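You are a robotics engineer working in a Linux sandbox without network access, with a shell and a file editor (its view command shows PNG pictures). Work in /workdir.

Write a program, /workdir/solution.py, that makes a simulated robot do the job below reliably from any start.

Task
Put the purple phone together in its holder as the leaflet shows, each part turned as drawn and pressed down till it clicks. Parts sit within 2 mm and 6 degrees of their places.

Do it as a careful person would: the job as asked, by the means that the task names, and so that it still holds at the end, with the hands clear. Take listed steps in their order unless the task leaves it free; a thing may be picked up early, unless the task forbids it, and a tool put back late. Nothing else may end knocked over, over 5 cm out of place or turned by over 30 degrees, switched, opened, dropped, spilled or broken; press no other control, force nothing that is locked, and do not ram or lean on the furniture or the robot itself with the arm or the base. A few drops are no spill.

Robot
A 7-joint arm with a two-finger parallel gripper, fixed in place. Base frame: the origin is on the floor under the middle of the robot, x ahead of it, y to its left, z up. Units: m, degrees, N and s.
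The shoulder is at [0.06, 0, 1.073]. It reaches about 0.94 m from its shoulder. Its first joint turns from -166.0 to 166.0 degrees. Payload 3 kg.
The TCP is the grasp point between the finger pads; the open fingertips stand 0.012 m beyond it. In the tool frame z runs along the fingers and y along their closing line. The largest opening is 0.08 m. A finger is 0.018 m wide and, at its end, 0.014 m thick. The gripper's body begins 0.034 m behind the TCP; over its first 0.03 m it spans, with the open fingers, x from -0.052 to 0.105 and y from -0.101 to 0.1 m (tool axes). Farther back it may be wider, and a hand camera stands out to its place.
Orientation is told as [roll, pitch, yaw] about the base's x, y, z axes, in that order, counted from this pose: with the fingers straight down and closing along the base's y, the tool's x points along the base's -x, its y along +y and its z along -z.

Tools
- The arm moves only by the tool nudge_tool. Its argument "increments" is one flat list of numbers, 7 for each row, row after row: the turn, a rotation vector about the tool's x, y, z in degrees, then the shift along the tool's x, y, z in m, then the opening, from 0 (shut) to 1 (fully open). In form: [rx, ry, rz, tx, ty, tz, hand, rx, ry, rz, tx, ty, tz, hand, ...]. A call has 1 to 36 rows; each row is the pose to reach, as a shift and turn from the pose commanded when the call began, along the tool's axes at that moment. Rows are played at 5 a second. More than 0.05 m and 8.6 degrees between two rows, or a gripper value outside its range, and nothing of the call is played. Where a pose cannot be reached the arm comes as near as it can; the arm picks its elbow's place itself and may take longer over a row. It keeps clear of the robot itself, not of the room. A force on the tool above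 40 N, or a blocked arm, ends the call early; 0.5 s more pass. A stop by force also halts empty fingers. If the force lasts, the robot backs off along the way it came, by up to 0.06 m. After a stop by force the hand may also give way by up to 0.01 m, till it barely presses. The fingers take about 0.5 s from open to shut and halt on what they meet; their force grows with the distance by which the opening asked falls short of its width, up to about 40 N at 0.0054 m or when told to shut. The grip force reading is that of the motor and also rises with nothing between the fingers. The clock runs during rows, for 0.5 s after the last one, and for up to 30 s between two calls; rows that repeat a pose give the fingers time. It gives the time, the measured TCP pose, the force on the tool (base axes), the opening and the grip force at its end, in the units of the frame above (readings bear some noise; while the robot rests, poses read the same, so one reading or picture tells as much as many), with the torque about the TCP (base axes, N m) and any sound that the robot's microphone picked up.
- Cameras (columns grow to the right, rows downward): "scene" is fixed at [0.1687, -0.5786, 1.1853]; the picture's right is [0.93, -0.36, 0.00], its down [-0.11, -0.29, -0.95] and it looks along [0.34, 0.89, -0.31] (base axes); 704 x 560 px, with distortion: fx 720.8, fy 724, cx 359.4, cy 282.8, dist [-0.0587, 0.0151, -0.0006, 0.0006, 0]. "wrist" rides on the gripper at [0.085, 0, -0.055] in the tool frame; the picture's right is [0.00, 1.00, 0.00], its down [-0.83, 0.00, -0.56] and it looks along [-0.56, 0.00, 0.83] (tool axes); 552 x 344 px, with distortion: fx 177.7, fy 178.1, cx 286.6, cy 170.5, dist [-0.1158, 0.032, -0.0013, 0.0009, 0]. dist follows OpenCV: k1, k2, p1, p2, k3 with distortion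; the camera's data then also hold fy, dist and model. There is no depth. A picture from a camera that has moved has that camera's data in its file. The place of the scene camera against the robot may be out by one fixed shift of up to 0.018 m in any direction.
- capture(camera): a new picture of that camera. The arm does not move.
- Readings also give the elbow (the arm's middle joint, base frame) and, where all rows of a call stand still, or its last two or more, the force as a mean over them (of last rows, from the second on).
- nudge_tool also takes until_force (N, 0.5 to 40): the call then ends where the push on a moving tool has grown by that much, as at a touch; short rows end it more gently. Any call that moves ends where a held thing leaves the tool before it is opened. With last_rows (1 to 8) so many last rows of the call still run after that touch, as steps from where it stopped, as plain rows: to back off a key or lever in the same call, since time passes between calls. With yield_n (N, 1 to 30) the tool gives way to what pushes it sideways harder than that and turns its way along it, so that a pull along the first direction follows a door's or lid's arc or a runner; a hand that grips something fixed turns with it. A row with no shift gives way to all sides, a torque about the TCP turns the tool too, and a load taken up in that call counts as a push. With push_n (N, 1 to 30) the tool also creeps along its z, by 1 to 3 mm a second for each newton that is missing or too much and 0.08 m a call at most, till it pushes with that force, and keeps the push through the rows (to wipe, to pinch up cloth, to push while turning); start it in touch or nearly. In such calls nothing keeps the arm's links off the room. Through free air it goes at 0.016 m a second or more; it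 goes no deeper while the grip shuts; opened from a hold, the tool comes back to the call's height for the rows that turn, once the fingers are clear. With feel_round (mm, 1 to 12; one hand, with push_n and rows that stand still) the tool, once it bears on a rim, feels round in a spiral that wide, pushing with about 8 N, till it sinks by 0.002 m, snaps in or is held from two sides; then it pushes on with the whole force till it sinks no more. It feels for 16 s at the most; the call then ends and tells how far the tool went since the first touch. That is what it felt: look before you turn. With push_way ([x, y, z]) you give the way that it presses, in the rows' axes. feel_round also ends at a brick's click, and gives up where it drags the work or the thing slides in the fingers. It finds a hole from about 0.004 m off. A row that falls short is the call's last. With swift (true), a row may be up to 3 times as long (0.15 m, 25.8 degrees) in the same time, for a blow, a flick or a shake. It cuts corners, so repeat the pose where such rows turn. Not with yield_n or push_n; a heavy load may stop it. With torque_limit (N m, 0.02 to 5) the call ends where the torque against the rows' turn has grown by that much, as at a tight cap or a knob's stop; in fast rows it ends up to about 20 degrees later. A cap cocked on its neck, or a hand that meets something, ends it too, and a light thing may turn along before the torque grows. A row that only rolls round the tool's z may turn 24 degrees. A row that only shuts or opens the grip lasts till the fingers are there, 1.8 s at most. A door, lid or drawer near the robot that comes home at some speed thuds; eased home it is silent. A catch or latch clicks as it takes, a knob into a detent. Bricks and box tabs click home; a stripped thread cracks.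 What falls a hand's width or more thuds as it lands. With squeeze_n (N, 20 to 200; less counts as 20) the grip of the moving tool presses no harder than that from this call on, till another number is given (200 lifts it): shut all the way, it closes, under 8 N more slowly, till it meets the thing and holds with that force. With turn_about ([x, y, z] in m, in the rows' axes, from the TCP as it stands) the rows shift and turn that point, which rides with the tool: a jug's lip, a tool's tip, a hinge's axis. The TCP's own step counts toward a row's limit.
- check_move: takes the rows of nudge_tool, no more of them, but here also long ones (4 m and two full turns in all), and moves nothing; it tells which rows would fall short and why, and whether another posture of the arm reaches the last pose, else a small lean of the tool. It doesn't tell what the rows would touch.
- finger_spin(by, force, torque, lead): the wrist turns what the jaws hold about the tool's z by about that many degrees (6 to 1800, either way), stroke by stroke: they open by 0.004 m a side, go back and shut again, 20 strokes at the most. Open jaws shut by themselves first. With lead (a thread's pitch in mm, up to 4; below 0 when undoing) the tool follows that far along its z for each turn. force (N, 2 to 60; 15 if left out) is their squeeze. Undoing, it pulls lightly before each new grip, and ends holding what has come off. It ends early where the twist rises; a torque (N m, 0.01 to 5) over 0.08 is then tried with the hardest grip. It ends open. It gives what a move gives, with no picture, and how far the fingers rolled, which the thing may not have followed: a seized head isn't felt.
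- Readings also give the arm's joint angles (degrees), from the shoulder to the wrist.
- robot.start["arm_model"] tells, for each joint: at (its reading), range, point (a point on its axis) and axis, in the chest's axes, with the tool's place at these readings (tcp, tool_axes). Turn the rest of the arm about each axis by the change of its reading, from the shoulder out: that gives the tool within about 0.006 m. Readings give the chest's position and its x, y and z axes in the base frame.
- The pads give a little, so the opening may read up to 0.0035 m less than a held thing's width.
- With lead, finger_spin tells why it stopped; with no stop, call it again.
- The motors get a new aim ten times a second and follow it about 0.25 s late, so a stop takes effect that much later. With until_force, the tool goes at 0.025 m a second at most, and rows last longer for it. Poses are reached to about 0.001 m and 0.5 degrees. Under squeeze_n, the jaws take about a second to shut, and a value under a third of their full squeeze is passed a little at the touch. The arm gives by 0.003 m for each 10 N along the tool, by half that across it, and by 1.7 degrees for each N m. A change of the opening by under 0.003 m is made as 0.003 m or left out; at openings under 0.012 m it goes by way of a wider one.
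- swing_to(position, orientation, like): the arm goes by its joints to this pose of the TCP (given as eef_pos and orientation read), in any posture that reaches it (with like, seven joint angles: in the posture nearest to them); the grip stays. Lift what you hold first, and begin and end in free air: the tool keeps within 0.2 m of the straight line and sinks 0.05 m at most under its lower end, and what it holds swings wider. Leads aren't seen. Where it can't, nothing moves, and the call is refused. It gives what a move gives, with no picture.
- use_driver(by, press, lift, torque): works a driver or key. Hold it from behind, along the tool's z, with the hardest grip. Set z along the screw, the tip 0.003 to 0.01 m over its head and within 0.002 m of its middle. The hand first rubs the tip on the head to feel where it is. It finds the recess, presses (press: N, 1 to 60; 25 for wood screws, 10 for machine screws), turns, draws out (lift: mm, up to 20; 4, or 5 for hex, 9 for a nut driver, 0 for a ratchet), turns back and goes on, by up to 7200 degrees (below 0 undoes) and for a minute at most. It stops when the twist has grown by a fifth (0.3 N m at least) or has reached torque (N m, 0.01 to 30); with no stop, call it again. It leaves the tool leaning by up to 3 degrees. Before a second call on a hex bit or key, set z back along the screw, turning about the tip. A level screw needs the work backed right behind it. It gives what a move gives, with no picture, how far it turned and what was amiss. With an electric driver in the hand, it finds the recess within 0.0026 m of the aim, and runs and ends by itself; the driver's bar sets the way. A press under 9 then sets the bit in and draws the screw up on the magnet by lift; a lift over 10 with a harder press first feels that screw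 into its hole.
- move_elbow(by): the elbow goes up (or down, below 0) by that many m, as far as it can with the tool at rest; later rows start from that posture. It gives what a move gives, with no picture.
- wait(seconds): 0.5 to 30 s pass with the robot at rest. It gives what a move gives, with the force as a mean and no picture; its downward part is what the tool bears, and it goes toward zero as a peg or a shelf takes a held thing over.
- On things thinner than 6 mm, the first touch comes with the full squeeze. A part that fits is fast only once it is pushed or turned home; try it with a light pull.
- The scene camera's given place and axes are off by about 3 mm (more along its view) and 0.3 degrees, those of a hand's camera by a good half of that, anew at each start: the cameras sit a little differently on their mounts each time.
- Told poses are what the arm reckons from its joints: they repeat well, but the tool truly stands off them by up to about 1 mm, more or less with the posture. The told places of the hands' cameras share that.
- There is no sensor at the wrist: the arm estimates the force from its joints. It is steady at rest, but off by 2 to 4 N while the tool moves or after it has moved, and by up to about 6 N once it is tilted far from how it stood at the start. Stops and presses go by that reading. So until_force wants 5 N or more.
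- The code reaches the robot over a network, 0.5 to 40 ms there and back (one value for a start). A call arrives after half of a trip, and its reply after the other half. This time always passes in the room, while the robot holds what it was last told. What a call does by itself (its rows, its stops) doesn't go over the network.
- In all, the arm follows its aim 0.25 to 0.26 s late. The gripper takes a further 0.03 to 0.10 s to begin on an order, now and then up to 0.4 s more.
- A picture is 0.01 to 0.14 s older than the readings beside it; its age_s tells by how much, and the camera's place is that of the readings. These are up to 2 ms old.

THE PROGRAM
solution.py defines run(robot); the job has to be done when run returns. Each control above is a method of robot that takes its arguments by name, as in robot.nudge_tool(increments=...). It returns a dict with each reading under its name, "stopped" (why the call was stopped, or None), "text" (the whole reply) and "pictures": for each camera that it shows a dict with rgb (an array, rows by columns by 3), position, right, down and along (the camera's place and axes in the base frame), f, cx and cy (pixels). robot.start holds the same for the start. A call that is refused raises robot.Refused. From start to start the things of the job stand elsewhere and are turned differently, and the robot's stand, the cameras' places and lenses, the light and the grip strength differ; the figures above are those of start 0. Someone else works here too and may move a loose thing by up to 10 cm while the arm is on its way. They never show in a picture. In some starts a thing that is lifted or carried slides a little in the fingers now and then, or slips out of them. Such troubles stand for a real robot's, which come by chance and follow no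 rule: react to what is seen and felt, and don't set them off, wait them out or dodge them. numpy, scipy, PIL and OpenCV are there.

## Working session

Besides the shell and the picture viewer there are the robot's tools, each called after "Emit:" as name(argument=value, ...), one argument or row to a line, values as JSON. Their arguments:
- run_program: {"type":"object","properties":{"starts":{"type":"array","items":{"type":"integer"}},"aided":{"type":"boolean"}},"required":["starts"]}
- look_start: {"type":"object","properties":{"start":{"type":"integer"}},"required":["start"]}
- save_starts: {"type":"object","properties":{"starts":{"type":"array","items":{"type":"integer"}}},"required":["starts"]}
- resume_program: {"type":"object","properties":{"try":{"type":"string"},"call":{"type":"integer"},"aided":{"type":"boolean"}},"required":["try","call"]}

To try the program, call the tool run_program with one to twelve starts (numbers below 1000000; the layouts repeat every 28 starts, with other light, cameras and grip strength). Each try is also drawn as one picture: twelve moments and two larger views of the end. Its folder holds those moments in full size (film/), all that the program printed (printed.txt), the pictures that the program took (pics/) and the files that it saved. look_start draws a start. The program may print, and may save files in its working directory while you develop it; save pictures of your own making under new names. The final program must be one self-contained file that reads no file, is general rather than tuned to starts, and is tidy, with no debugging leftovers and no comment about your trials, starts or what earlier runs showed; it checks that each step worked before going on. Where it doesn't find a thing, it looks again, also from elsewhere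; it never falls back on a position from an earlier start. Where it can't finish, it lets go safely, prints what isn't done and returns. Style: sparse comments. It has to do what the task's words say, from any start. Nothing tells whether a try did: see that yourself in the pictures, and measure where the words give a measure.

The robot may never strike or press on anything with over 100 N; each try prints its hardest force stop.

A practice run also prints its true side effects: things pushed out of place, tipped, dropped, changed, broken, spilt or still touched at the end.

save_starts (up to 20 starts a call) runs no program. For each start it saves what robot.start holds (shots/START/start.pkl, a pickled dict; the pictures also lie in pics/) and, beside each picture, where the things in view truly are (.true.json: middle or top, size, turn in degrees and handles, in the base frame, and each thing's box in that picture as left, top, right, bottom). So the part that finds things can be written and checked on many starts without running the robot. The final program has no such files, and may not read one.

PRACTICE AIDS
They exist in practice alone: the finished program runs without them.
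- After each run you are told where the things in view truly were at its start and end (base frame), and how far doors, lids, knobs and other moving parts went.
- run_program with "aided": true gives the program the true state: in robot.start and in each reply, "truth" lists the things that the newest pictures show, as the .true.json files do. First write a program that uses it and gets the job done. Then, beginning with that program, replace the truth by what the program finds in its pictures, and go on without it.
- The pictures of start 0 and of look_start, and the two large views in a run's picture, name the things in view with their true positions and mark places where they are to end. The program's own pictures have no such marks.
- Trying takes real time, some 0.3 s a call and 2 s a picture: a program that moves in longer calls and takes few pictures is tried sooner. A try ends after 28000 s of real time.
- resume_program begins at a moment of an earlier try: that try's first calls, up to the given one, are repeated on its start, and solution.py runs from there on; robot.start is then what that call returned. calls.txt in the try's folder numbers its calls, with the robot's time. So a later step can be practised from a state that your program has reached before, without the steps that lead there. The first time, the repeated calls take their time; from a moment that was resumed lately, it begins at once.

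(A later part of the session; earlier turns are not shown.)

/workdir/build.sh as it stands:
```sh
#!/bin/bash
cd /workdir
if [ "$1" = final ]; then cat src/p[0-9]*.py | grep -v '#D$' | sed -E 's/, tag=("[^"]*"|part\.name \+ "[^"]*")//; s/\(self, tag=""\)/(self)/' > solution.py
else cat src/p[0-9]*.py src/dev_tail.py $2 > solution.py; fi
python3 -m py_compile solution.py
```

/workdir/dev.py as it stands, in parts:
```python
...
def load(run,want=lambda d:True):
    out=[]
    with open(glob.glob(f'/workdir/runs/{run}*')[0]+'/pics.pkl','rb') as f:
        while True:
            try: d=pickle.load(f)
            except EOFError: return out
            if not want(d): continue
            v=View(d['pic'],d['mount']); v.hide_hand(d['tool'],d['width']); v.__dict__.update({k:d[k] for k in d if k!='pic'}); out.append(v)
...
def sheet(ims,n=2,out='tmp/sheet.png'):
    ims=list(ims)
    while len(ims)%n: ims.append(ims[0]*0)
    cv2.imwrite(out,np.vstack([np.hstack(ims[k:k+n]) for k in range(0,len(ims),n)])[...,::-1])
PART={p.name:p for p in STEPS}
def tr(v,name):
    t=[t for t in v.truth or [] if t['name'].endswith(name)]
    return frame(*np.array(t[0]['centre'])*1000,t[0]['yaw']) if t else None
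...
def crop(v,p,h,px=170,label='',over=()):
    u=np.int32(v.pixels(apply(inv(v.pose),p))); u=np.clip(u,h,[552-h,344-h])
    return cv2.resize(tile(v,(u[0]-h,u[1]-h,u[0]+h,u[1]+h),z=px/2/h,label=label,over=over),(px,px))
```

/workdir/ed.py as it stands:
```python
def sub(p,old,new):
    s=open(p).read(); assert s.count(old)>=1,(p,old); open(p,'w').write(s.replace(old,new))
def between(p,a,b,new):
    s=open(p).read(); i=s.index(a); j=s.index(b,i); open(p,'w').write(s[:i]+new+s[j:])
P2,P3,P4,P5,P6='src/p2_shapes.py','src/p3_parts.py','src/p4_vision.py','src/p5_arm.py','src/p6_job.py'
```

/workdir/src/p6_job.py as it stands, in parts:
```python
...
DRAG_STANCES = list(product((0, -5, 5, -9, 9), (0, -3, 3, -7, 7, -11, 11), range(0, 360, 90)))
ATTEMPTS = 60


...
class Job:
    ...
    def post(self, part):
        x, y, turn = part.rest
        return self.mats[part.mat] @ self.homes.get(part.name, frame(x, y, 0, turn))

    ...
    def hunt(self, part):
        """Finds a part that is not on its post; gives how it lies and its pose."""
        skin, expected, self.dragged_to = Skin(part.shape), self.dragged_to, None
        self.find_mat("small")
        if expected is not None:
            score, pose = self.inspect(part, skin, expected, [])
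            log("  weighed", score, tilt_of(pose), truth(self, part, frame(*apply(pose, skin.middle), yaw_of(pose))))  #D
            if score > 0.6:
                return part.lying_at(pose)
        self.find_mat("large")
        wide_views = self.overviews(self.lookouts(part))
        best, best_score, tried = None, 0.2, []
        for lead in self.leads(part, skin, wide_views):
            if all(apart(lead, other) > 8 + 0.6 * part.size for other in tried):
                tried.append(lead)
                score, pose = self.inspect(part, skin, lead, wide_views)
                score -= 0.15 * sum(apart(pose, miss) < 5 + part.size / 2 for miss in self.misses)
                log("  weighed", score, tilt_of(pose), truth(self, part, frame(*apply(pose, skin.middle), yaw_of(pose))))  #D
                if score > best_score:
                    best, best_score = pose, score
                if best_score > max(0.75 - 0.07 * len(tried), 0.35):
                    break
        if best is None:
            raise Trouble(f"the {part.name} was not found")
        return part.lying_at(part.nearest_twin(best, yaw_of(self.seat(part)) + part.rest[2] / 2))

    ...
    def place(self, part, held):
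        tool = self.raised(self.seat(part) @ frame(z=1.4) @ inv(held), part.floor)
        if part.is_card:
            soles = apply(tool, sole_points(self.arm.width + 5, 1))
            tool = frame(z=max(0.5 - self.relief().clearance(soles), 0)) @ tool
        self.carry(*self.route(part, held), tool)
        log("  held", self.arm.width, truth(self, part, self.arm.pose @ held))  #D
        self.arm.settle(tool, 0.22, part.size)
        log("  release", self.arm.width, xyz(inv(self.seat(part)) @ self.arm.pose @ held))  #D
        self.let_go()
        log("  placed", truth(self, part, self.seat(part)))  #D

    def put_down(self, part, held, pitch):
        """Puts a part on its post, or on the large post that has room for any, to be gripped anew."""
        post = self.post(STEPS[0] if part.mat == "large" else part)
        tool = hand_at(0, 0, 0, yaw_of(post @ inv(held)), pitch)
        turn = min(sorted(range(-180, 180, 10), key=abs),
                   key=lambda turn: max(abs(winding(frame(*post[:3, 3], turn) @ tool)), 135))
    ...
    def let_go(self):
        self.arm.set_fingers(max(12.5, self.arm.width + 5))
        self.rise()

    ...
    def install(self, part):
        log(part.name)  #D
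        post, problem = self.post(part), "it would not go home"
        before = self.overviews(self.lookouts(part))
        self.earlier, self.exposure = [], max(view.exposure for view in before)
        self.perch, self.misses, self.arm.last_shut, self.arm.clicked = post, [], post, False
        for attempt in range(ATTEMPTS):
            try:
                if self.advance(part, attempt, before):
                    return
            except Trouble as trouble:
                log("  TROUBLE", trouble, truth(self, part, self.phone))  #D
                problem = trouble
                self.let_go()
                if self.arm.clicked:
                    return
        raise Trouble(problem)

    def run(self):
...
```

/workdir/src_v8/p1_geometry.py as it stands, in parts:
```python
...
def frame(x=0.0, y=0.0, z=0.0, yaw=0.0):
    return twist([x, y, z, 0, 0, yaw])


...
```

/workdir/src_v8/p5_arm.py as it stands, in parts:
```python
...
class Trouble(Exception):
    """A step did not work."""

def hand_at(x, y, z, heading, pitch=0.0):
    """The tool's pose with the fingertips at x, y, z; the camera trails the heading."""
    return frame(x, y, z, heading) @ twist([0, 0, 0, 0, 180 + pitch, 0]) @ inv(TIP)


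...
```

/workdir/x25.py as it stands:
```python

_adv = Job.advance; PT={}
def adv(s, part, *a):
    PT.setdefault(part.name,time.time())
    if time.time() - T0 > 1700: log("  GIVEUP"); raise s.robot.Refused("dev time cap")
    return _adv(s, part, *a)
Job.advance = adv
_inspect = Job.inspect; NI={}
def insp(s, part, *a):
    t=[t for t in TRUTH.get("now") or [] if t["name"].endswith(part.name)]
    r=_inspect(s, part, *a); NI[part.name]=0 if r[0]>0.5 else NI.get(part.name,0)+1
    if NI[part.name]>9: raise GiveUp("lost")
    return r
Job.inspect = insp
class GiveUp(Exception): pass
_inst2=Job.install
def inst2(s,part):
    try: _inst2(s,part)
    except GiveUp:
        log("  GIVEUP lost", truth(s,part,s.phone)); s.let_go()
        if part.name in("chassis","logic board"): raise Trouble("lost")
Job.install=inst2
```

```bash
cd /workdir; cat > tmp/e.py <<'E'
from ed import *
sub(P6,'ATTEMPTS = 60\n','ATTEMPTS, SETBACKS = 60, 14    # for each part\n')
sub(P6,'post, problem = self.post(part), "it would not go home"','post, setbacks = self.post(part), 0')
sub(P6,'''                problem = trouble
                self.let_go()
                if self.arm.clicked:
                    return
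        raise Trouble(problem)
''','''                self.let_go()
                setbacks += 4 if isinstance(trouble, NotFound) else 1
                if self.arm.clicked:
                    return
                if setbacks > SETBACKS:
                    raise
        raise Trouble(f"the {part.name} would not go home")
''')
sub(P6,'raise Trouble(f"the {part.name} was not found")','raise NotFound(f"the {part.name} was not found")')
sub(P5,'''def hand_at(''','''class NotFound(Trouble):
    """A search of the whole bench came to nothing."""


def hand_at(''')
E
PYTHONPATH=. python3 tmp/e.py; ./build.sh dev x25.py
```

```text
(no output)
```

Emit:
run_program(
  starts=[168,169,170,171,172,173,174,175,176,179,180,181],
  aided=true,
)

```text
start 168: the program ran to its end; ended at 1159 s after 944 calls; force stops 1, the hardest at 40 N; side effects: none; picture: runs/068_start168/film.png
truly, at the start (base frame, m): phone chassis middle [0.483, 0.607, 0.755], turned -93.0 degrees; logic board middle [0.577, 0.601, 0.753], turned -93.0 degrees; port board middle [0.617, 0.216, 0.753], turned -85.0 degrees; selfie camera middle [0.622, 0.163, 0.753], turned -85.0 degrees; ear speaker middle [0.626, 0.109, 0.753], turned -85.0 degrees; headphone module middle [0.63, 0.055, 0.753], turned -85.0 degrees; speaker block middle [0.567, 0.212, 0.754], turned -85.0 degrees; coin motor middle [0.572, 0.158, 0.753], turned -85.0 degrees; wide camera middle [0.576, 0.105, 0.753], turned -85.0 degrees; zoom camera middle [0.581, 0.051, 0.753], turned -85.0 degrees; square shield middle [0.516, 0.208, 0.752], turned -85.0 degrees; long shield middle [0.52, 0.154, 0.752], turned -85.0 degrees; micro sim middle [0.524, 0.1, 0.751], turned -85.0 degrees; memory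 card middle [0.529, 0.047, 0.751], turned -85.0 degrees; link board middle [0.464, 0.204, 0.752], turned -85.0 degrees; pouch battery middle [0.681, 0.194, 0.753], turned -85.0 degrees
truly, at the end (base frame, m): phone chassis middle [0.625, 0.36, 0.758], turned -90.0 degrees; back shell middle [0.625, 0.36, 0.761], turned -90.0 degrees; camera bezel middle [0.614, 0.403, 0.764], turned -90.0 degrees; large parts rest middle [0.575, 0.601, 0.748], turned -93.0 degrees; phone leaflet middle [0.893, 0.279, 0.873], turned -98.0 degrees; small parts rest middle [0.578, 0.132, 0.748], turned -85.0 degrees; port cover middle [0.685, 0.75, 0.754], turned 0.0 degrees; power bank top middle [0.6, 0.778, 0.756], turned -90.0 degrees; plus plate middle [0.515, 0.778, 0.752], turned -90.0 degrees

start 169: the program ran to its end; ended at 1033 s after 848 calls; force stops 1, the hardest at 40 N; side effects: none; picture: runs/068_start169/film.png
truly, at the start (base frame, m): phone chassis middle [0.473, 0.525, 0.755], turned -95.0 degrees; logic board middle [0.567, 0.516, 0.753], turned -95.0 degrees; port board middle [0.652, 0.129, 0.753], turned -86.0 degrees; selfie camera middle [0.656, 0.076, 0.753], turned -86.0 degrees; ear speaker middle [0.66, 0.022, 0.753], turned -86.0 degrees; headphone module middle [0.665, -0.032, 0.753], turned -86.0 degrees; speaker block middle [0.602, 0.126, 0.754], turned -86.0 degrees; coin motor middle [0.606, 0.072, 0.753], turned -86.0 degrees; wide camera middle [0.611, 0.018, 0.753], turned -86.0 degrees; zoom camera middle [0.615, -0.036, 0.753], turned -86.0 degrees; square shield middle [0.55, 0.121, 0.752], turned -86.0 degrees; long shield middle [0.555, 0.068, 0.752], turned -86.0 degrees; micro sim middle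 [0.559, 0.014, 0.751], turned -86.0 degrees; memory card middle [0.563, -0.04, 0.751], turned -86.0 degrees; link board middle [0.499, 0.117, 0.752], turned -86.0 degrees; pouch battery middle [0.716, 0.107, 0.753], turned -86.0 degrees
truly, at the end (base frame, m): phone chassis middle [0.625, 0.31, 0.758], turned -90.0 degrees; back shell middle [0.625, 0.31, 0.761], turned -90.0 degrees; camera bezel middle [0.614, 0.353, 0.764], turned -90.0 degrees; large parts rest middle [0.565, 0.517, 0.748], turned -95.0 degrees; phone leaflet middle [0.902, 0.228, 0.873], turned -94.0 degrees; small parts rest middle [0.612, 0.045, 0.748], turned -86.0 degrees; port cover middle [0.685, 0.7, 0.754], turned 0.0 degrees; power bank top middle [0.6, 0.728, 0.756], turned -90.0 degrees; plus plate middle [0.515, 0.728, 0.752], turned -90.0 degrees

start 170: the program ran to its end; ended at 1150 s after 935 calls; force stops 0; side effects: none; picture: runs/068_start170/film.png
truly, at the start (base frame, m): phone chassis middle [0.065, 0.657, 0.755], turned -36.0 degrees; logic board middle [0.12, 0.733, 0.753], turned -36.0 degrees; port board middle [0.42, 0.49, 0.753], turned -40.0 degrees; selfie camera middle [0.461, 0.456, 0.753], turned -40.0 degrees; ear speaker middle [0.503, 0.422, 0.753], turned -40.0 degrees; headphone module middle [0.545, 0.387, 0.753], turned -40.0 degrees; speaker block middle [0.388, 0.452, 0.754], turned -40.0 degrees; coin motor middle [0.43, 0.417, 0.753], turned -40.0 degrees; wide camera middle [0.471, 0.383, 0.753], turned -40.0 degrees; zoom camera middle [0.513, 0.349, 0.753], turned -40.0 degrees; square shield middle [0.355, 0.412, 0.752], turned -40.0 degrees; long shield middle [0.397, 0.377, 0.752], turned -40.0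 degrees; micro sim middle [0.438, 0.343, 0.751], turned -40.0 degrees; memory card middle [0.48, 0.309, 0.751], turned -40.0 degrees; link board middle [0.322, 0.372, 0.752], turned -40.0 degrees; pouch battery middle [0.48, 0.521, 0.753], turned -40.0 degrees
truly, at the end (base frame, m): phone chassis middle [0.293, 0.59, 0.758], turned -45.0 degrees; back shell middle [0.293, 0.59, 0.761], turned -45.0 degrees; camera bezel middle [0.255, 0.613, 0.764], turned -45.0 degrees; large parts rest middle [0.119, 0.731, 0.748], turned -36.0 degrees; phone leaflet middle [0.446, 0.847, 0.873], turned -53.0 degrees; small parts rest middle [0.453, 0.403, 0.748], turned -40.0 degrees; port cover middle [0.06, 0.909, 0.754], turned 45.0 degrees; power bank top middle [-0.02, 0.868, 0.756], turned -45.0 degrees; plus plate middle [-0.08, 0.808, 0.752], turned -45.0 degrees

start 171: the program ran to its end; ended at 1068 s after 862 calls; force stops 2, the hardest at 40 N; side effects: none; picture: runs/068_start171/film.png
truly, at the start (base frame, m): phone chassis middle [0.499, 0.538, 0.755], turned -88.0 degrees; logic board middle [0.593, 0.541, 0.753], turned -88.0 degrees; port board middle [0.621, 0.146, 0.753], turned -96.0 degrees; selfie camera middle [0.615, 0.092, 0.753], turned -96.0 degrees; ear speaker middle [0.609, 0.038, 0.753], turned -96.0 degrees; headphone module middle [0.603, -0.015, 0.753], turned -96.0 degrees; speaker block middle [0.571, 0.151, 0.754], turned -96.0 degrees; coin motor middle [0.565, 0.098, 0.753], turned -96.0 degrees; wide camera middle [0.559, 0.044, 0.753], turned -96.0 degrees; zoom camera middle [0.553, -0.01, 0.753], turned -96.0 degrees; square shield middle [0.52, 0.157, 0.752], turned -96.0 degrees; long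 shield middle [0.514, 0.104, 0.752], turned -96.0 degrees; micro sim middle [0.508, 0.05, 0.751], turned -96.0 degrees; memory card middle [0.502, -0.004, 0.751], turned -96.0 degrees; link board middle [0.468, 0.163, 0.752], turned -96.0 degrees; pouch battery middle [0.68, 0.112, 0.753], turned -96.0 degrees
truly, at the end (base frame, m): phone chassis middle [0.625, 0.31, 0.758], turned -90.0 degrees; back shell middle [0.625, 0.31, 0.761], turned -90.0 degrees; camera bezel middle [0.615, 0.353, 0.764], turned -90.0 degrees; large parts rest middle [0.591, 0.541, 0.748], turned -88.0 degrees; phone leaflet middle [0.909, 0.243, 0.873], turned -105.0 degrees; small parts rest middle [0.567, 0.07, 0.748], turned -96.0 degrees; port cover middle [0.685, 0.7, 0.754], turned 0.0 degrees; power bank top middle [0.6, 0.728, 0.756], turned -90.0 degrees; plus plate middle [0.515, 0.728, 0.752], turned -90.0 degrees

start 172: the program ran to its end; ended at 1110 s after 888 calls; force stops 0; side effects: none; picture: runs/068_start172/film.png
truly, at the start (base frame, m): phone chassis middle [-0.002, 0.665, 0.755], turned -37.0 degrees; logic board middle [0.054, 0.74, 0.753], turned -37.0 degrees; port board middle [0.342, 0.496, 0.753], turned -57.0 degrees; selfie camera middle [0.371, 0.451, 0.753], turned -57.0 degrees; ear speaker middle [0.4, 0.406, 0.753], turned -57.0 degrees; headphone module middle [0.43, 0.36, 0.753], turned -57.0 degrees; speaker block middle [0.3, 0.469, 0.754], turned -57.0 degrees; coin motor middle [0.329, 0.424, 0.753], turned -57.0 degrees; wide camera middle [0.358, 0.378, 0.753], turned -57.0 degrees; zoom camera middle [0.388, 0.333, 0.753], turned -57.0 degrees; square shield middle [0.256, 0.441, 0.752], turned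 -57.0 degrees; long shield middle [0.285, 0.395, 0.752], turned -57.0 degrees; micro sim middle [0.315, 0.35, 0.751], turned -57.0 degrees; memory card middle [0.344, 0.305, 0.751], turned -57.0 degrees; link board middle [0.212, 0.412, 0.752], turned -57.0 degrees; pouch battery middle [0.408, 0.507, 0.753], turned -57.0 degrees
truly, at the end (base frame, m): phone chassis middle [0.223, 0.591, 0.758], turned -45.0 degrees; back shell middle [0.223, 0.591, 0.761], turned -45.0 degrees; camera bezel middle [0.185, 0.614, 0.764], turned -45.0 degrees; large parts rest middle [0.053, 0.739, 0.748], turned -37.0 degrees; phone leaflet middle [0.385, 0.833, 0.873], turned -37.0 degrees; small parts rest middle [0.347, 0.403, 0.748], turned -57.0 degrees; port cover middle [-0.011, 0.909, 0.754], turned 45.0 degrees; power bank top middle [-0.091, 0.868, 0.756], turned -45.0 degrees; plus plate middle [-0.151, 0.808, 0.752], turned -45.0 degrees

start 173: the program ran to its end; ended at 1062 s after 880 calls; force stops 0; side effects: none; picture: runs/068_start173/film.png
truly, at the start (base frame, m): phone chassis middle [0.05, 0.674, 0.755], turned -32.0 degrees; logic board middle [0.099, 0.754, 0.753], turned -32.0 degrees; port board middle [0.353, 0.502, 0.753], turned -45.0 degrees; selfie camera middle [0.39, 0.463, 0.753], turned -45.0 degrees; ear speaker middle [0.428, 0.425, 0.753], turned -45.0 degrees; headphone module middle [0.466, 0.386, 0.753], turned -45.0 degrees; speaker block middle [0.317, 0.467, 0.754], turned -45.0 degrees; coin motor middle [0.355, 0.428, 0.753], turned -45.0 degrees; wide camera middle [0.393, 0.39, 0.753], turned -45.0 degrees; zoom camera middle [0.431, 0.351, 0.753], turned -45.0 degrees; square shield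 middle [0.28, 0.43, 0.752], turned -45.0 degrees; long shield middle [0.318, 0.392, 0.752], turned -45.0 degrees; micro sim middle [0.356, 0.353, 0.751], turned -45.0 degrees; memory card middle [0.394, 0.315, 0.751], turned -45.0 degrees; link board middle [0.243, 0.394, 0.752], turned -45.0 degrees; pouch battery middle [0.416, 0.526, 0.753], turned -45.0 degrees
truly, at the end (base frame, m): phone chassis middle [0.258, 0.625, 0.758], turned -45.0 degrees; back shell middle [0.258, 0.625, 0.761], turned -45.0 degrees; camera bezel middle [0.22, 0.648, 0.764], turned -45.0 degrees; large parts rest middle [0.098, 0.752, 0.748], turned -32.0 degrees; phone leaflet middle [0.369, 0.908, 0.873], turned -43.0 degrees; small parts rest middle [0.377, 0.412, 0.748], turned -45.0 degrees; port cover middle [0.025, 0.944, 0.754], turned 45.0 degrees; power bank top middle [-0.055, 0.904, 0.756], turned -45.0 degrees; plus plate middle [-0.115, 0.844, 0.752], turned -45.0 degrees

start 174: the program ran to its end; ended at 1121 s after 911 calls; force stops 0; side effects: none; picture: runs/068_start174/film.png
truly, at the start (base frame, m): phone chassis middle [0.021, 0.676, 0.755], turned -45.0 degrees; logic board middle [0.087, 0.742, 0.753], turned -45.0 degrees; port board middle [0.379, 0.506, 0.753], turned -45.0 degrees; selfie camera middle [0.417, 0.468, 0.753], turned -45.0 degrees; ear speaker middle [0.456, 0.43, 0.753], turned -45.0 degrees; headphone module middle [0.494, 0.392, 0.753], turned -45.0 degrees; speaker block middle [0.344, 0.471, 0.754], turned -45.0 degrees; coin motor middle [0.382, 0.433, 0.753], turned -45.0 degrees; wide camera middle [0.42, 0.395, 0.753], turned -45.0 degrees; zoom camera middle [0.459, 0.357, 0.753], turned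 -45.0 degrees; square shield middle [0.307, 0.434, 0.752], turned -45.0 degrees; long shield middle [0.345, 0.396, 0.752], turned -45.0 degrees; micro sim middle [0.384, 0.358, 0.751], turned -45.0 degrees; memory card middle [0.422, 0.32, 0.751], turned -45.0 degrees; link board middle [0.27, 0.397, 0.752], turned -45.0 degrees; pouch battery middle [0.442, 0.531, 0.753], turned -45.0 degrees
truly, at the end (base frame, m): phone chassis middle [0.258, 0.626, 0.758], turned -45.0 degrees; back shell middle [0.258, 0.626, 0.761], turned -45.0 degrees; camera bezel middle [0.22, 0.648, 0.764], turned -45.0 degrees; large parts rest middle [0.085, 0.741, 0.748], turned -45.0 degrees; phone leaflet middle [0.438, 0.823, 0.873], turned -46.0 degrees; small parts rest middle [0.404, 0.417, 0.748], turned -45.0 degrees; port cover middle [0.025, 0.944, 0.754], turned 45.0 degrees; power bank top middle [-0.055, 0.904, 0.756], turned -45.0 degrees; plus plate middle [-0.115, 0.844, 0.752], turned -45.0 degrees

start 175: the program ran to its end; ended at 1395 s after 1062 calls; force stops 1, the hardest at 40 N; side effects: none; picture: runs/068_start175/film.png
truly, at the start (base frame, m): phone chassis middle [0.062, 0.706, 0.755], turned -50.0 degrees; logic board middle [0.134, 0.766, 0.753], turned -50.0 degrees; port board middle [0.439, 0.504, 0.753], turned -47.0 degrees; selfie camera middle [0.476, 0.464, 0.753], turned -47.0 degrees; ear speaker middle [0.513, 0.424, 0.753], turned -47.0 degrees; headphone module middle [0.549, 0.385, 0.753], turned -47.0 degrees; speaker block middle [0.403, 0.47, 0.754], turned -47.0 degrees; coin motor middle [0.439, 0.43, 0.753], turned -47.0 degrees; wide camera middle [0.476, 0.39, 0.753], turned -47.0 degrees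; zoom camera middle [0.513, 0.351, 0.753], turned -47.0 degrees; square shield middle [0.364, 0.434, 0.752], turned -47.0 degrees; long shield middle [0.401, 0.395, 0.752], turned -47.0 degrees; micro sim middle [0.438, 0.355, 0.751], turned -47.0 degrees; memory card middle [0.474, 0.315, 0.751], turned -47.0 degrees; link board middle [0.326, 0.399, 0.752], turned -47.0 degrees; pouch battery middle [0.503, 0.526, 0.753], turned -47.0 degrees
truly, at the end (base frame, m): phone chassis middle [0.328, 0.626, 0.758], turned -45.0 degrees; back shell middle [0.328, 0.626, 0.761], turned -45.0 degrees; camera bezel middle [0.29, 0.649, 0.764], turned -44.0 degrees; large parts rest middle [0.133, 0.764, 0.748], turned -50.0 degrees; phone leaflet middle [0.563, 0.807, 0.873], turned -39.0 degrees; small parts rest middle [0.46, 0.415, 0.748], turned -47.0 degrees; port cover middle [0.095, 0.944, 0.754], turned 45.0 degrees; power bank top middle [0.015, 0.904, 0.756], turned -45.0 degrees; plus plate middle [-0.045, 0.844, 0.752], turned -45.0 degrees

start 176: the program ran to its end; ended at 2437 s after 1494 calls; force stops 1, the hardest at 40 N; side effects: none; picture: runs/068_start176/film.png
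truly, at the start (base frame, m): phone chassis middle [0.004, 0.651, 0.755], turned -36.0 degrees; logic board middle [0.058, 0.728, 0.753], turned -36.0 degrees; port board middle [0.352, 0.504, 0.753], turned -54.0 degrees; selfie camera middle [0.384, 0.461, 0.753], turned -54.0 degrees; ear speaker middle [0.416, 0.418, 0.753], turned -54.0 degrees; headphone module middle [0.448, 0.374, 0.753], turned -54.0 degrees; speaker block middle [0.312, 0.475, 0.754], turned -54.0 degrees; coin motor middle [0.344, 0.431, 0.753], turned -54.0 degrees; wide camera middle [0.376, 0.388, 0.753], turned -54.0 degrees; zoom camera middle [0.408, 0.344, 0.753], turned -54.0 degrees; square shield middle [0.27, 0.444, 0.752], turned -54.0 degrees; long shield middle [0.302, 0.4, 0.752], turned -54.0 degrees; micro sim middle [0.334, 0.357, 0.751], turned -54.0 degrees; memory card middle [0.366, 0.314, 0.751], turned -54.0 degrees; link board middle [0.228, 0.413, 0.752], turned -54.0 degrees; pouch battery middle [0.418, 0.52, 0.753], turned -54.0 degrees
truly, at the end (base frame, m): phone chassis middle [0.223, 0.59, 0.758], turned -45.0 degrees; link board middle [0.233, 0.406, 0.749], turned 127.0 degrees; back shell middle [0.223, 0.59, 0.761], turned -45.0 degrees; camera bezel middle [0.185, 0.613, 0.764], turned -45.0 degrees; large parts rest middle [0.057, 0.726, 0.748], turned -36.0 degrees; phone leaflet middle [0.342, 0.825, 0.873], turned -45.0 degrees; small parts rest middle [0.363, 0.412, 0.748], turned -54.0 degrees; port cover middle [-0.011, 0.909, 0.754], turned 45.0 degrees; power bank top middle [-0.091, 0.868, 0.756], turned -45.0 degrees; plus plate middle [-0.151, 0.808, 0.752], turned -45.0 degrees

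start 179: the program ran to its end; ended at 1110 s after 905 calls; force stops 0; side effects: none; picture: runs/068_start179/film.png
truly, at the start (base frame, m): phone chassis middle [0.468, 0.56, 0.755], turned -89.0 degrees; logic board middle [0.562, 0.562, 0.753], turned -89.0 degrees; port board middle [0.605, 0.217, 0.753], turned -89.0 degrees; selfie camera middle [0.606, 0.163, 0.753], turned -89.0 degrees; ear speaker middle [0.607, 0.109, 0.753], turned -89.0 degrees; headphone module middle [0.609, 0.055, 0.753], turned -89.0 degrees; speaker block middle [0.555, 0.216, 0.754], turned -89.0 degrees; coin motor middle [0.556, 0.162, 0.753], turned -89.0 degrees; wide camera middle [0.557, 0.108, 0.753], turned -89.0 degrees; zoom camera middle [0.559, 0.054, 0.753], turned -89.0 degrees; square shield middle [0.503, 0.215, 0.752], turned -89.0 degrees; long shield middle [0.504, 0.161, 0.752], turned -89.0 degrees; micro sim middle [0.506, 0.107, 0.751], turned -89.0 degrees; memory card middle [0.507, 0.053, 0.751], turned -89.0 degrees; link board middle [0.451, 0.213, 0.752], turned -89.0 degrees; pouch battery middle [0.667, 0.192, 0.753], turned -89.0 degrees
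truly, at the end (base frame, m): phone chassis middle [0.625, 0.359, 0.758], turned -90.0 degrees; back shell middle [0.625, 0.359, 0.761], turned -91.0 degrees; camera bezel middle [0.615, 0.403, 0.764], turned -90.0 degrees; large parts rest middle [0.56, 0.562, 0.748], turned -89.0 degrees; phone leaflet middle [0.881, 0.287, 0.873], turned -97.0 degrees; small parts rest middle [0.561, 0.135, 0.748], turned -88.0 degrees; port cover middle [0.685, 0.75, 0.754], turned 0.0 degrees; power bank top middle [0.6, 0.778, 0.756], turned -90.0 degrees; plus plate middle [0.515, 0.778, 0.752], turned -90.0 degrees

start 180: the program ran to its end; ended at 1089 s after 878 calls; force stops 1, the hardest at 40 N; side effects: none; picture: runs/068_start180/film.png
truly, at the start (base frame, m): phone chassis middle [0.45, 0.547, 0.755], turned -84.0 degrees; logic board middle [0.543, 0.557, 0.753], turned -84.0 degrees; port board middle [0.562, 0.174, 0.753], turned -90.0 degrees; selfie camera middle [0.562, 0.12, 0.753], turned -90.0 degrees; ear speaker middle [0.562, 0.066, 0.753], turned -90.0 degrees; headphone module middle [0.562, 0.012, 0.753], turned -90.0 degrees; speaker block middle [0.512, 0.174, 0.754], turned -90.0 degrees; coin motor middle [0.512, 0.12, 0.753], turned -90.0 degrees; wide camera middle [0.512, 0.066, 0.753], turned -90.0 degrees; zoom camera middle [0.512, 0.012, 0.753], turned -90.0 degrees; square shield middle [0.46, 0.174, 0.752], turned -90.0 degrees; long shield middle [0.46, 0.12, 0.752], turned -90.0 degrees; micro sim middle [0.46, 0.066, 0.751], turned -90.0 degrees; memory card middle [0.46, 0.012, 0.751], turned -90.0 degrees; link board middle [0.408, 0.174, 0.752], turned -90.0 degrees; pouch battery middle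 [0.624, 0.147, 0.753], turned -90.0 degrees
truly, at the end (base frame, m): phone chassis middle [0.575, 0.359, 0.758], turned -90.0 degrees; back shell middle [0.575, 0.359, 0.761], turned -90.0 degrees; camera bezel middle [0.565, 0.403, 0.764], turned -90.0 degrees; large parts rest middle [0.541, 0.557, 0.748], turned -84.0 degrees; phone leaflet middle [0.855, 0.336, 0.873], turned -94.0 degrees; small parts rest middle [0.516, 0.093, 0.748], turned -90.0 degrees; port cover middle [0.635, 0.75, 0.754], turned 0.0 degrees; power bank top middle [0.55, 0.778, 0.756], turned -90.0 degrees; plus plate middle [0.465, 0.778, 0.752], turned -90.0 degrees

start 181: the program ran to its end; ended at 1136 s after 916 calls; force stops 0; side effects: none; picture: runs/068_start181/film.png
truly, at the start (base frame, m): phone chassis middle [0.519, 0.583, 0.755], turned -96.0 degrees; logic board middle [0.612, 0.574, 0.753], turned -96.0 degrees; port board middle [0.669, 0.198, 0.753], turned -91.0 degrees; selfie camera middle [0.668, 0.144, 0.753], turned -91.0 degrees; ear speaker middle [0.667, 0.09, 0.753], turned -91.0 degrees; headphone module middle [0.666, 0.036, 0.753], turned -91.0 degrees; speaker block middle [0.619, 0.199, 0.754], turned -91.0 degrees; coin motor middle [0.618, 0.145, 0.753], turned -91.0 degrees; wide camera middle [0.617, 0.091, 0.753], turned -91.0 degrees; zoom camera middle [0.616, 0.037, 0.753], turned -91.0 degrees; square shield middle [0.567, 0.2, 0.752], turned -91.0 degrees; long shield middle [0.566, 0.146, 0.752], turned -91.0 degrees; micro sim middle [0.565, 0.092, 0.751], turned -91.0 degrees; memory card middle [0.564, 0.038, 0.751], turned -91.0 degrees; link board middle [0.515, 0.201, 0.752], turned -91.0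 degrees; pouch battery middle [0.73, 0.17, 0.753], turned -91.0 degrees
truly, at the end (base frame, m): phone chassis middle [0.675, 0.36, 0.758], turned -90.0 degrees; back shell middle [0.675, 0.36, 0.761], turned -90.0 degrees; camera bezel middle [0.664, 0.403, 0.764], turned -90.0 degrees; large parts rest middle [0.61, 0.574, 0.748], turned -96.0 degrees; phone leaflet middle [0.971, 0.431, 0.873], turned -86.0 degrees; small parts rest middle [0.622, 0.118, 0.748], turned -91.0 degrees; port cover middle [0.735, 0.75, 0.754], turned 0.0 degrees; power bank top middle [0.65, 0.778, 0.756], turned -90.0 degrees; plus plate middle [0.565, 0.778, 0.752], turned -90.0 degrees
```

```bash
cd /workdir; python3 summ.py 068; for d in runs/068*; do awk '/back shell$/{f=1} /camera bezel$/{f=0} f' $d/log.txt | grep -B1 release | head -1; done
```

```text
== runs/068_start168
speaker  gave 40N CLICK
== runs/068_start169
port boa 40N CLICK
== runs/068_start170
speaker  gave gave CLICK
== runs/068_start171
speaker  40N gave 40N gave CLICK
== runs/068_start172
antenna  gave CLICK
== runs/068_start173
speaker  gave CLICK
micro si gave gave CLICK
back she g5.2U CLICK
== runs/068_start174
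== runs/068_start175
ear spea notheld@267 -10 -7 y34 t90 +64t102 -13t90 g2.7 turn85@-0 -97 -12 y51 t180 +161t180 g3.0 turn85@70 -120 -12 y32 t180 +163t180 g3.0 turn85@58 -117 -12 y70 t180 +163t180 g3.0 turn85@88 -127 -12 y162 t0 +174 g3.9 40N back0(-0 -1 0 y-180 t0) CLICK
== runs/068_start176
square s gave CLICK
micro si gave CLICK
link boa notheld@131 -122 4 y172 t104 -26t90! -0t59 -0 -0t88 -23t99 -23t180 -64t180 g1.4 notheld@138 -123 -5 y173 t136 40N -28t90! -47t174 -0t54 -20t180 -17t90 g2.6 notheld@138 -123 -5 y173 t136 -24t90! -31t180 -0t60 -56t180 g0.9 notheld@138 -123 -5 y173 t136 -27t90! -65t180 g2.0 notheld@138 -123 -5 y173 t136 -26t90! -41t144 -0t60 -1t180 -6 g3.4 notheld@138 -123 -5 y173 t136 -29t90! -30t143 -0t61 -1 -7t180 -1 -4 -0t111 -21t180 --6t180 -26t169 -5t135 g4.9 notheld@138 -123 -5 y173 t136 -28t90! -15t141 -0t56 -2 -1 -3 -4 -0 -26t180 -34t180 -0 g1.4 notheld@138 -123 -5 y173 t136 -23t90! -17t163 -0t135 -7 -6 -15t180 -6t109 -2t180 -0 -25t180 -17t154 GIVEUP
== runs/068_start179
speaker  gave CLICK
wide cam gave CLICK
== runs/068_start180
speaker  40N CLICK
== runs/068_start181
 554    settle 4 [ 0.1  -0.01  0.2  -0.09  0.2   0.03] 0.19
 513    settle 9 [ 0.08  0.11 -0.24  0.06 -0.1  -0.39] 0.22
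 537    settle 8 [ 0.12 -0.04 -0.02 -0.39  0.3  -0.2 ] 1.95
 552    settle 10 [ 0.12  0.11  0.08 -0.06  0.4   0.08] 0.82
 549    settle 5 [-0.31  0.06 -0.16  0.01  0.1   0.03] 0.71
 520    settle 4 [-0.21  0.24 -0.22  0.24 -0.   -0.14] 0.82
 543    settle 10 [-0.19  0.21 -0.4  -0.07 -0.    0.12] -0.86
 660    settle 1 [ 0.21 -0.11  0.16 -0.13 -0.    0.15] 1.23
1337    settle 4 [-0.04 -0.03  0.13  0.34 -0.1   0.15] -1.36
 487    settle 10 [-0.15  0.02  0.04  0.04 -0.2   0.11] -1.65
 566    settle 4 [-0.17 -0.07 -0.47  0.01  0.    0.05] -0.3
 540    settle 1 [-0.1  -0.02  0.18  0.03  0.1   0.07] -2.12
```

```bash
cd /workdir; awk '/link board$/{f=1} f' runs/068_start176/log.txt | cut -c1-190 | head -34; cat > t47.py <<'E'
from dev import *
V=load('068_start176',lambda d:'link board inspect' in d['tag'])
P=PART['link board']; post=V[0].mats['small']@frame(-81,-108,0)
near=[v for v in V if np.linalg.norm(v.pose[:2,3]-post[:2,3])<75]
print(len(V),len(near))
ims=[]
for v in near[:12]:
    t=tr(v,'link board'); p=t[:3,3] if t is not None else post[:3,3]
    ims.append(crop(v,p,45,px=400,label=v.tag[-7:]))
sheet(ims,3)
E
python3 t47.py
```

```text
 456 link board
 458   search [ 0. -2.  0. -0.] 0.98
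 459   refine [ 0.06 -2.13  0.3  -0.03] 0.92 T<0.3 -0.3 0.1 y-0 t0>
 461    settle 4 [-0.16  0.47 -0.1   0.2  -0.   -0.14] -1.33
 462   gripped 15 10.4 15.4 T<1.7 -0.1 6.8 y-179 t104>
 462   TROUBLE the link board is not held by its sides T<131.0 -122.1 4.6 y172 t104>
 467 small [0.8129565119743347, 0.8183225989341736] [225.98 -25.19  -2.8   -8.88] 0.53
 469 large [0.8608963489532471, 0.8608963489532471] [-212.04  -19.76   -2.8     9.69] 0.74
 472   sightings [(139.0, -123.0, 0.56), (418.0, 5.0, 0.07), (242.0, -143.0, -0.02), (75.0, 0.0, -0.02)] T<138.1 -123.6 -5.4 y173 t136>
 478     reading [ 142.85 -123.64   -3.3   171.85] 90.0 R 0.8 0.15 S F 0.14 0.3 True
 479     reading [ 142.85 -123.64   -3.3   171.85] 90.0 R 0.8 0.15 S F 0.14 0.3 True
 483     reading [ 137.25 -122.76   -6.92  -10.78] 11.02 R -0.07 -0.13 S F 0.07 0.34 False
 483   weighed 0.26 90.0 T<3.6 0.6 -2.1 y1 t136>
 490     reading [  29.81    5.5     9.1  -139.7 ] 90.0 R -0.18 -0.35 S F 0.0 0.3 True
 491     reading [  28.79    8.04    9.1  -142.57] 90.0 R -0.24 -0.58 S F 0.0 0.3 True
 494     reading [  30.22    4.5     7.91 -171.12] 0.0 R -0.73 -0.73 S F 0.02 0.14 False
 494   weighed 0.0 59.21 T<-11.6 166.1 -12.6 y-43 t136>
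 502     reading [433.17  20.4  -13.8   51.58] 0.0 R 0.13 0.09 S F 0.01 0.0 True
 502     reading [ 433.24   20.32  -11.5  -124.26] 180.0 R -0.04 -0.04 S F 0.0 0.3 True
 506     reading [428.42  12.73 -17.15  65.88] 0.0 R -0.29 -0.3 S F 0.0 0.07 False
 506   weighed 0.0 0.03 T<-284.4 158.7 7.7 y118 t136>
 512     reading [ 248.5  -139.04    6.8   130.01] 90.0 R -0.03 -0.1 S F 0.02 0.3 True
 513     reading [ 247.15 -137.5     6.8   -50.91] 90.0 R -0.08 -0.16 S F 0.02 0.3 True
 517     reading [ 245.32 -138.91   -0.26   83.  ] 0.0 R -0.76 -0.49 S F 0.12 0.0 False
 517   weighed 0.0 88.0 T<76.6 76.2 -12.0 y47 t136>
 525     reading [73.55  2.67 -3.42 95.48] 99.31 R 0.03 -0.01 S F 0.3 0.3 False
 526     reading [ 71.28   2.64  -3.79 -84.07] 80.69 R -0.1 -0.15 S F 0.3 0.3 False
 530     reading [ 71.34   5.57  -4.06 -17.55] 8.94 R -1.02 -0.98 S F 0.04 0.05 False
 530   weighed 0.23 99.31 T<-131.9 -53.3 -1.8 y78 t136>
 532   sightings [(138.0, -121.0, 0.46)] T<138.1 -123.6 -5.4 y173 t136>
 533   sightings [(140.0, -122.0, 0.95)] T<138.1 -123.6 -5.4 y173 t136>
 535   sightings [(37.0, 43.0, 0.74), (28.0, 41.0, 0.51), (-18.0, 41.0, 0.39), (74.0, 41.0, 0.35), (73.0, 2.0, 0.2)] T<138.1 -123.6 -5.4 y173 t136>
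 541     reading [ 38.23  40.11  -5.5  177.41] 180.0 R 0.51 0.2 S F 0.03 0.3 True
 542     reading [ 38.23  40.11  -5.5  177.41] 180.0 R 0.51 0.2 S F 0.03 0.3 True
174 24
```

View /workdir/tmp/sheet.png

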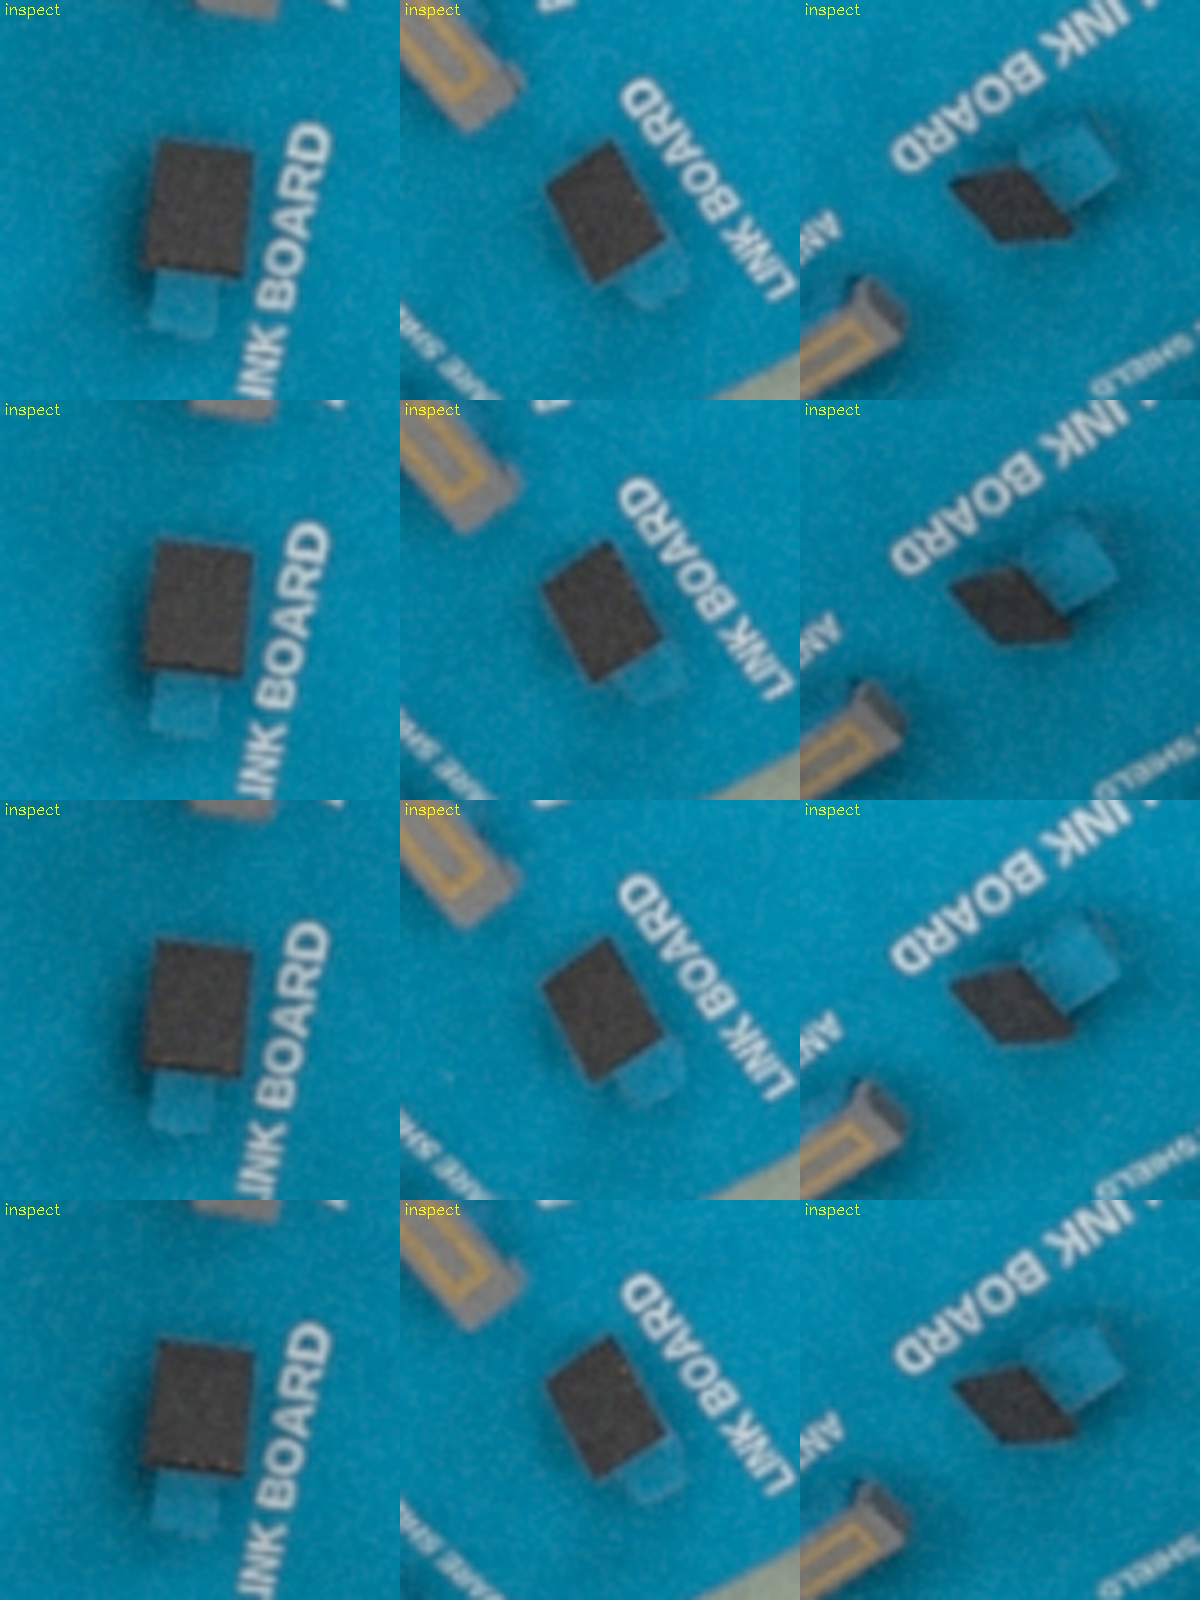

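```bash
cd /workdir; cat pf.py; cat mk2.py; cat pv.py; ls tmp/cases | wc -l
```

```text
from dev import *
import dev; dev.log=lambda *a:None
def mkview(d):
    v=View(d['pic'],d['mount']); v.hide_hand(d['tool'],d['width']); v.__dict__.update({k:d[k] for k in d if k!='pic'}); return v
def kind(o):
    if o['T'] is None: return '?'
    return 'neg' if np.hypot(*(o['T'][0][:2]-o['spot']))>10+PART[o['name']].size else 'up' if o['T'][2]<60 else 'side' if o['T'][2]<120 else 'down'
def solve(c,seed=0):
    o=pickle.load(open(c['fn'],'rb')); part=PART[o['name']]; vs=[mkview(d) for d in o['views']]; J=job(vs[0],part.name)
    rng=np.random.default_rng(seed); g=o['T'][0][:2]+rng.normal(0,3,2) if kind(o) not in('neg','?') else o['spot']
    spot=frame(*g,J.phone[2,3]-6,yaw_of(J.phone)); skin=Skin(part.shape)
    B=[mkview(b) for b in o['before']]; px=B[1].rgb
    J.exposure=np.median(px[px[...,2]>1.5*px[...,0]+25][:,2])/K.get('ex',115); J.earlier=B
    for b in B:
        for u0,v0,u1,v1 in b.boxes(inv(b.pose)@J.post(part),part.shape,3): b.clear[v0:v1,u0:u1]=0
    it=iter(vs); J.look_from=lambda *a:next(it); J.overhead=lambda *a:None; A=[mkview(a) for a in o['after']]
    sc,pose=J.inspect(part,skin,spot,A)
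    return dict(pose=pose@frame(*skin.middle),feats=[(f[0]@frame(*skin.middle),*f[1:5],f[5]@frame(*skin.middle),f[6]) for f in J.feats],score=sc,W=vs+A,skin=skin,J=J,part=part)
def show(r,label='',px=130):
    ims=[]; p=r['pose']; h=int(18+1.7*r['part'].size)
    for i,w in enumerate(r['W'][:4]):
        v=w; uv=v.pixels(apply(inv(v.pose)@p,r['skin'].points)); hh=min(h if i<3 else h*2//3,170)
        u=np.clip(np.int32(v.pixels(apply(inv(v.pose),p[:3,3]))),hh,[552-hh,344-hh]); im=crop(v,p[:3,3],hh,px,label=label or ' '); label=''
        cv2.polylines(im,[np.int32(cv2.convexHull(np.float32((uv-u+hh+.5)*px/2/hh-.5))*16)],True,(255,0,255),1,cv2.LINE_AA,4); ims.append(im)
    return ims
IDX=pickle.load(open('/workdir/tmp/idx.pkl','rb'))
for k,c in enumerate(IDX): c['k']=k
def work(k):
    cv2.setNumThreads(1); r=solve(IDX[k]); return k,{x:r[x] for x in('pose','feats','score')}
def report(R):
    out={}; bad=0
    for k,r in R:
        c=IDX[k]; kd=kind(c); p=PART[c['name']]; tag=''; t=tilt_of(r['pose'])
        if kd not in('neg','?'):
            e=np.linalg.norm(r['pose'][:3,3]-c['T'][0])
            if e>2: tag+=f'e{e:.0f}'
            if abs(t-c['T'][2])>12: tag+=f't{t:.0f}/{c["T"][2]}'
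            elif t<30 and c['T'][2]<30 and 'coin' not in p.name and abs(wrap(yaw_of(r['pose'])-c['T'][1],90 if 'camera' in p.name else 180 if 'shield' in p.name or p.name[:3] in('ear','spe','lin') else 360))>7: tag+='y'
        elif kd=='neg' and np.linalg.norm(r['pose'][:3,3]-c['T'][0])<4: continue
        bad+=bool(tag); out.setdefault(p.name,{}).setdefault(kd if kd in('neg','?') else 'pos',[]).append((r['score'],k,tag))
    for n in PART:
        if n in out:
            o=out[n]; P=sorted(o.get('pos',[])); N=sorted(o.get('neg',[]),reverse=True)
            print(n[:7],len(P),'low',*['%.0f'%(100*s) for s,k,t in P[:4]],'| neg',*['%.0f(%d)'%(100*s,k) for s,k,t in N[:3]],'|',*['%d:%s'%(k,t) for s,k,t in P if t],*(['?']+['%.0f'%(100*s) for s,k,t in sorted(o['?'],reverse=True)[::2]] if '?' in o else []))
    P=np.array([s for o in out.values() for s,*_ in o.get('pos',[])]); N=np.array([s for o in out.values() for s,*_ in o.get('neg',[])])
    print('bad',bad,'pos q',np.quantile(P,[.02,.05,.1,.25,.5]),'neg q',np.quantile(N,[.5,.8,.9,1]) if len(N) else '')
if __name__=='__main__':
    from multiprocessing import Pool
    sys.tracebacklimit=-1 if False else 1000
    K.update(eval('dict(%s)'%sys.argv[1])); sel=eval('lambda c,kd,p:'+sys.argv[2]); t=time.time()
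    with Pool(2) as P: R=P.map(work,[c['k'] for c in IDX if sel(c,kind(c),PART[c['name']]) and not 586<c['k']<594],4)
    pickle.dump(R,open('tmp/R.pkl','wb')); report(R); print(len(R),'in',int(time.time()-t))
# one file per close look: 3 close views + before/after overviews
from dev import *
import os,collections
def build(d):
    recs=[]; out=[]; seen=[]; before={}; after={}; prev=None
    with open(d+'/pics.pkl','rb') as f:
        while True:
            try: r=pickle.load(f)
            except EOFError: break
            name=r['tag'].rsplit(' ',1)[0]; k=r['tag'].split()[-1]
            if k=='overviews':
                b=before.setdefault(name,[])
                if len(b)<2: b.append(r)
                else:
                    for i in (0,1):
                        if np.abs(untwist(inv(b[i]['tool'])@r['tool'])).max()<2.5: after.setdefault(name,{})[i]=r
                for n in list(before):
                    if n!=name: before.pop(n); after.pop(n,None)
            recs=(recs+[r])[-3:] if k=='inspect' else []
            if len(recs)==3:
                g=recs; hs=[wrap(yaw_of(r['tool'])-yaw_of(r['phone'])) for r in g]
                if abs(wrap(hs[1]-135))<8 and abs(wrap(hs[2]-45))<8 and abs(wrap(hs[0]-135))>8:
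                    recs=[]; p=PART[name]
                    r=g[1]; cam=r['tool']@inv(frame(yaw=135)@camera_over(-45-.5*p.size,0,0,0)); spot=cam[:2,3]
                    t=[t for t in r['truth'] or [] if t['name'].endswith(name)]
                    T=(np.array(t[0]['centre'])*1000,t[0]['yaw'],t[0]['tilt']) if t else None
                    key=(name,spot,T and T[2])
                    if len(after.get(name,{}))==2 and not any(k[0]==name and np.hypot(*(k[1]-spot))<6 and k[2]==key[2] for k in seen):
                        seen.append(key); strip=lambda r:dict(r,truth=None)
                        o=dict(run=d[5:],name=name,spot=spot,T=T,views=[strip(r) for r in g],before=[strip(r) for r in before[name]],after=[strip(after[name][i]) for i in (0,1)])
                        fn='tmp/cases/%s_%02d.pkl'%(d[5:].replace('start',''),len(seen)); pickle.dump(o,open(fn,'wb'))
                        out.append(dict(fn=fn,name=name,spot=spot,T=T,local=apply(inv(r['phone']),[*spot,0])[:2]))
    return out
idx=pickle.load(open('tmp/idx.pkl','rb')) if os.path.exists('tmp/idx.pkl') else []
for pat in sys.argv[1:]:
    for d in sorted(glob.glob('runs/'+pat+'*')):
        if os.path.exists(d+'/pics.pkl'): idx+=build(d)
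pickle.dump(idx,open('tmp/idx.pkl','wb'))
c=collections.Counter((o['name'],'?' if o['T'] is None else 'neg' if np.hypot(*(o['T'][0][:2]-o['spot']))>10+PART[o['name']].size else 'up' if o['T'][2]<60 else 'side' if o['T'][2]<120 else 'down') for o in idx)
for n in PART: print(n,{k[1]:v for k,v in c.items() if k[0]==n})
print(len(idx))
from pf import *
K.update(eval('dict(%s)'%sys.argv[1])); ims=[]
for k in map(int,sys.argv[2:]):
    r=solve(IDX[k]); c=IDX[k]
    print(k,c['fn'][10:],c['name'],kind(c),c['local'].round(),'%.2f'%r['score'],[np.array(f[1:4]+(tilt_of(f[0]),)).round(2).tolist() for f in r['feats']],'t%.0f'%tilt_of(r['pose']),c['T'] and ((r['pose'][:3,3]-c['T'][0]).round(1),c['T'][2]))
    ims+=show(r,str(k),px=120)
sheet(ims,8)
594
```

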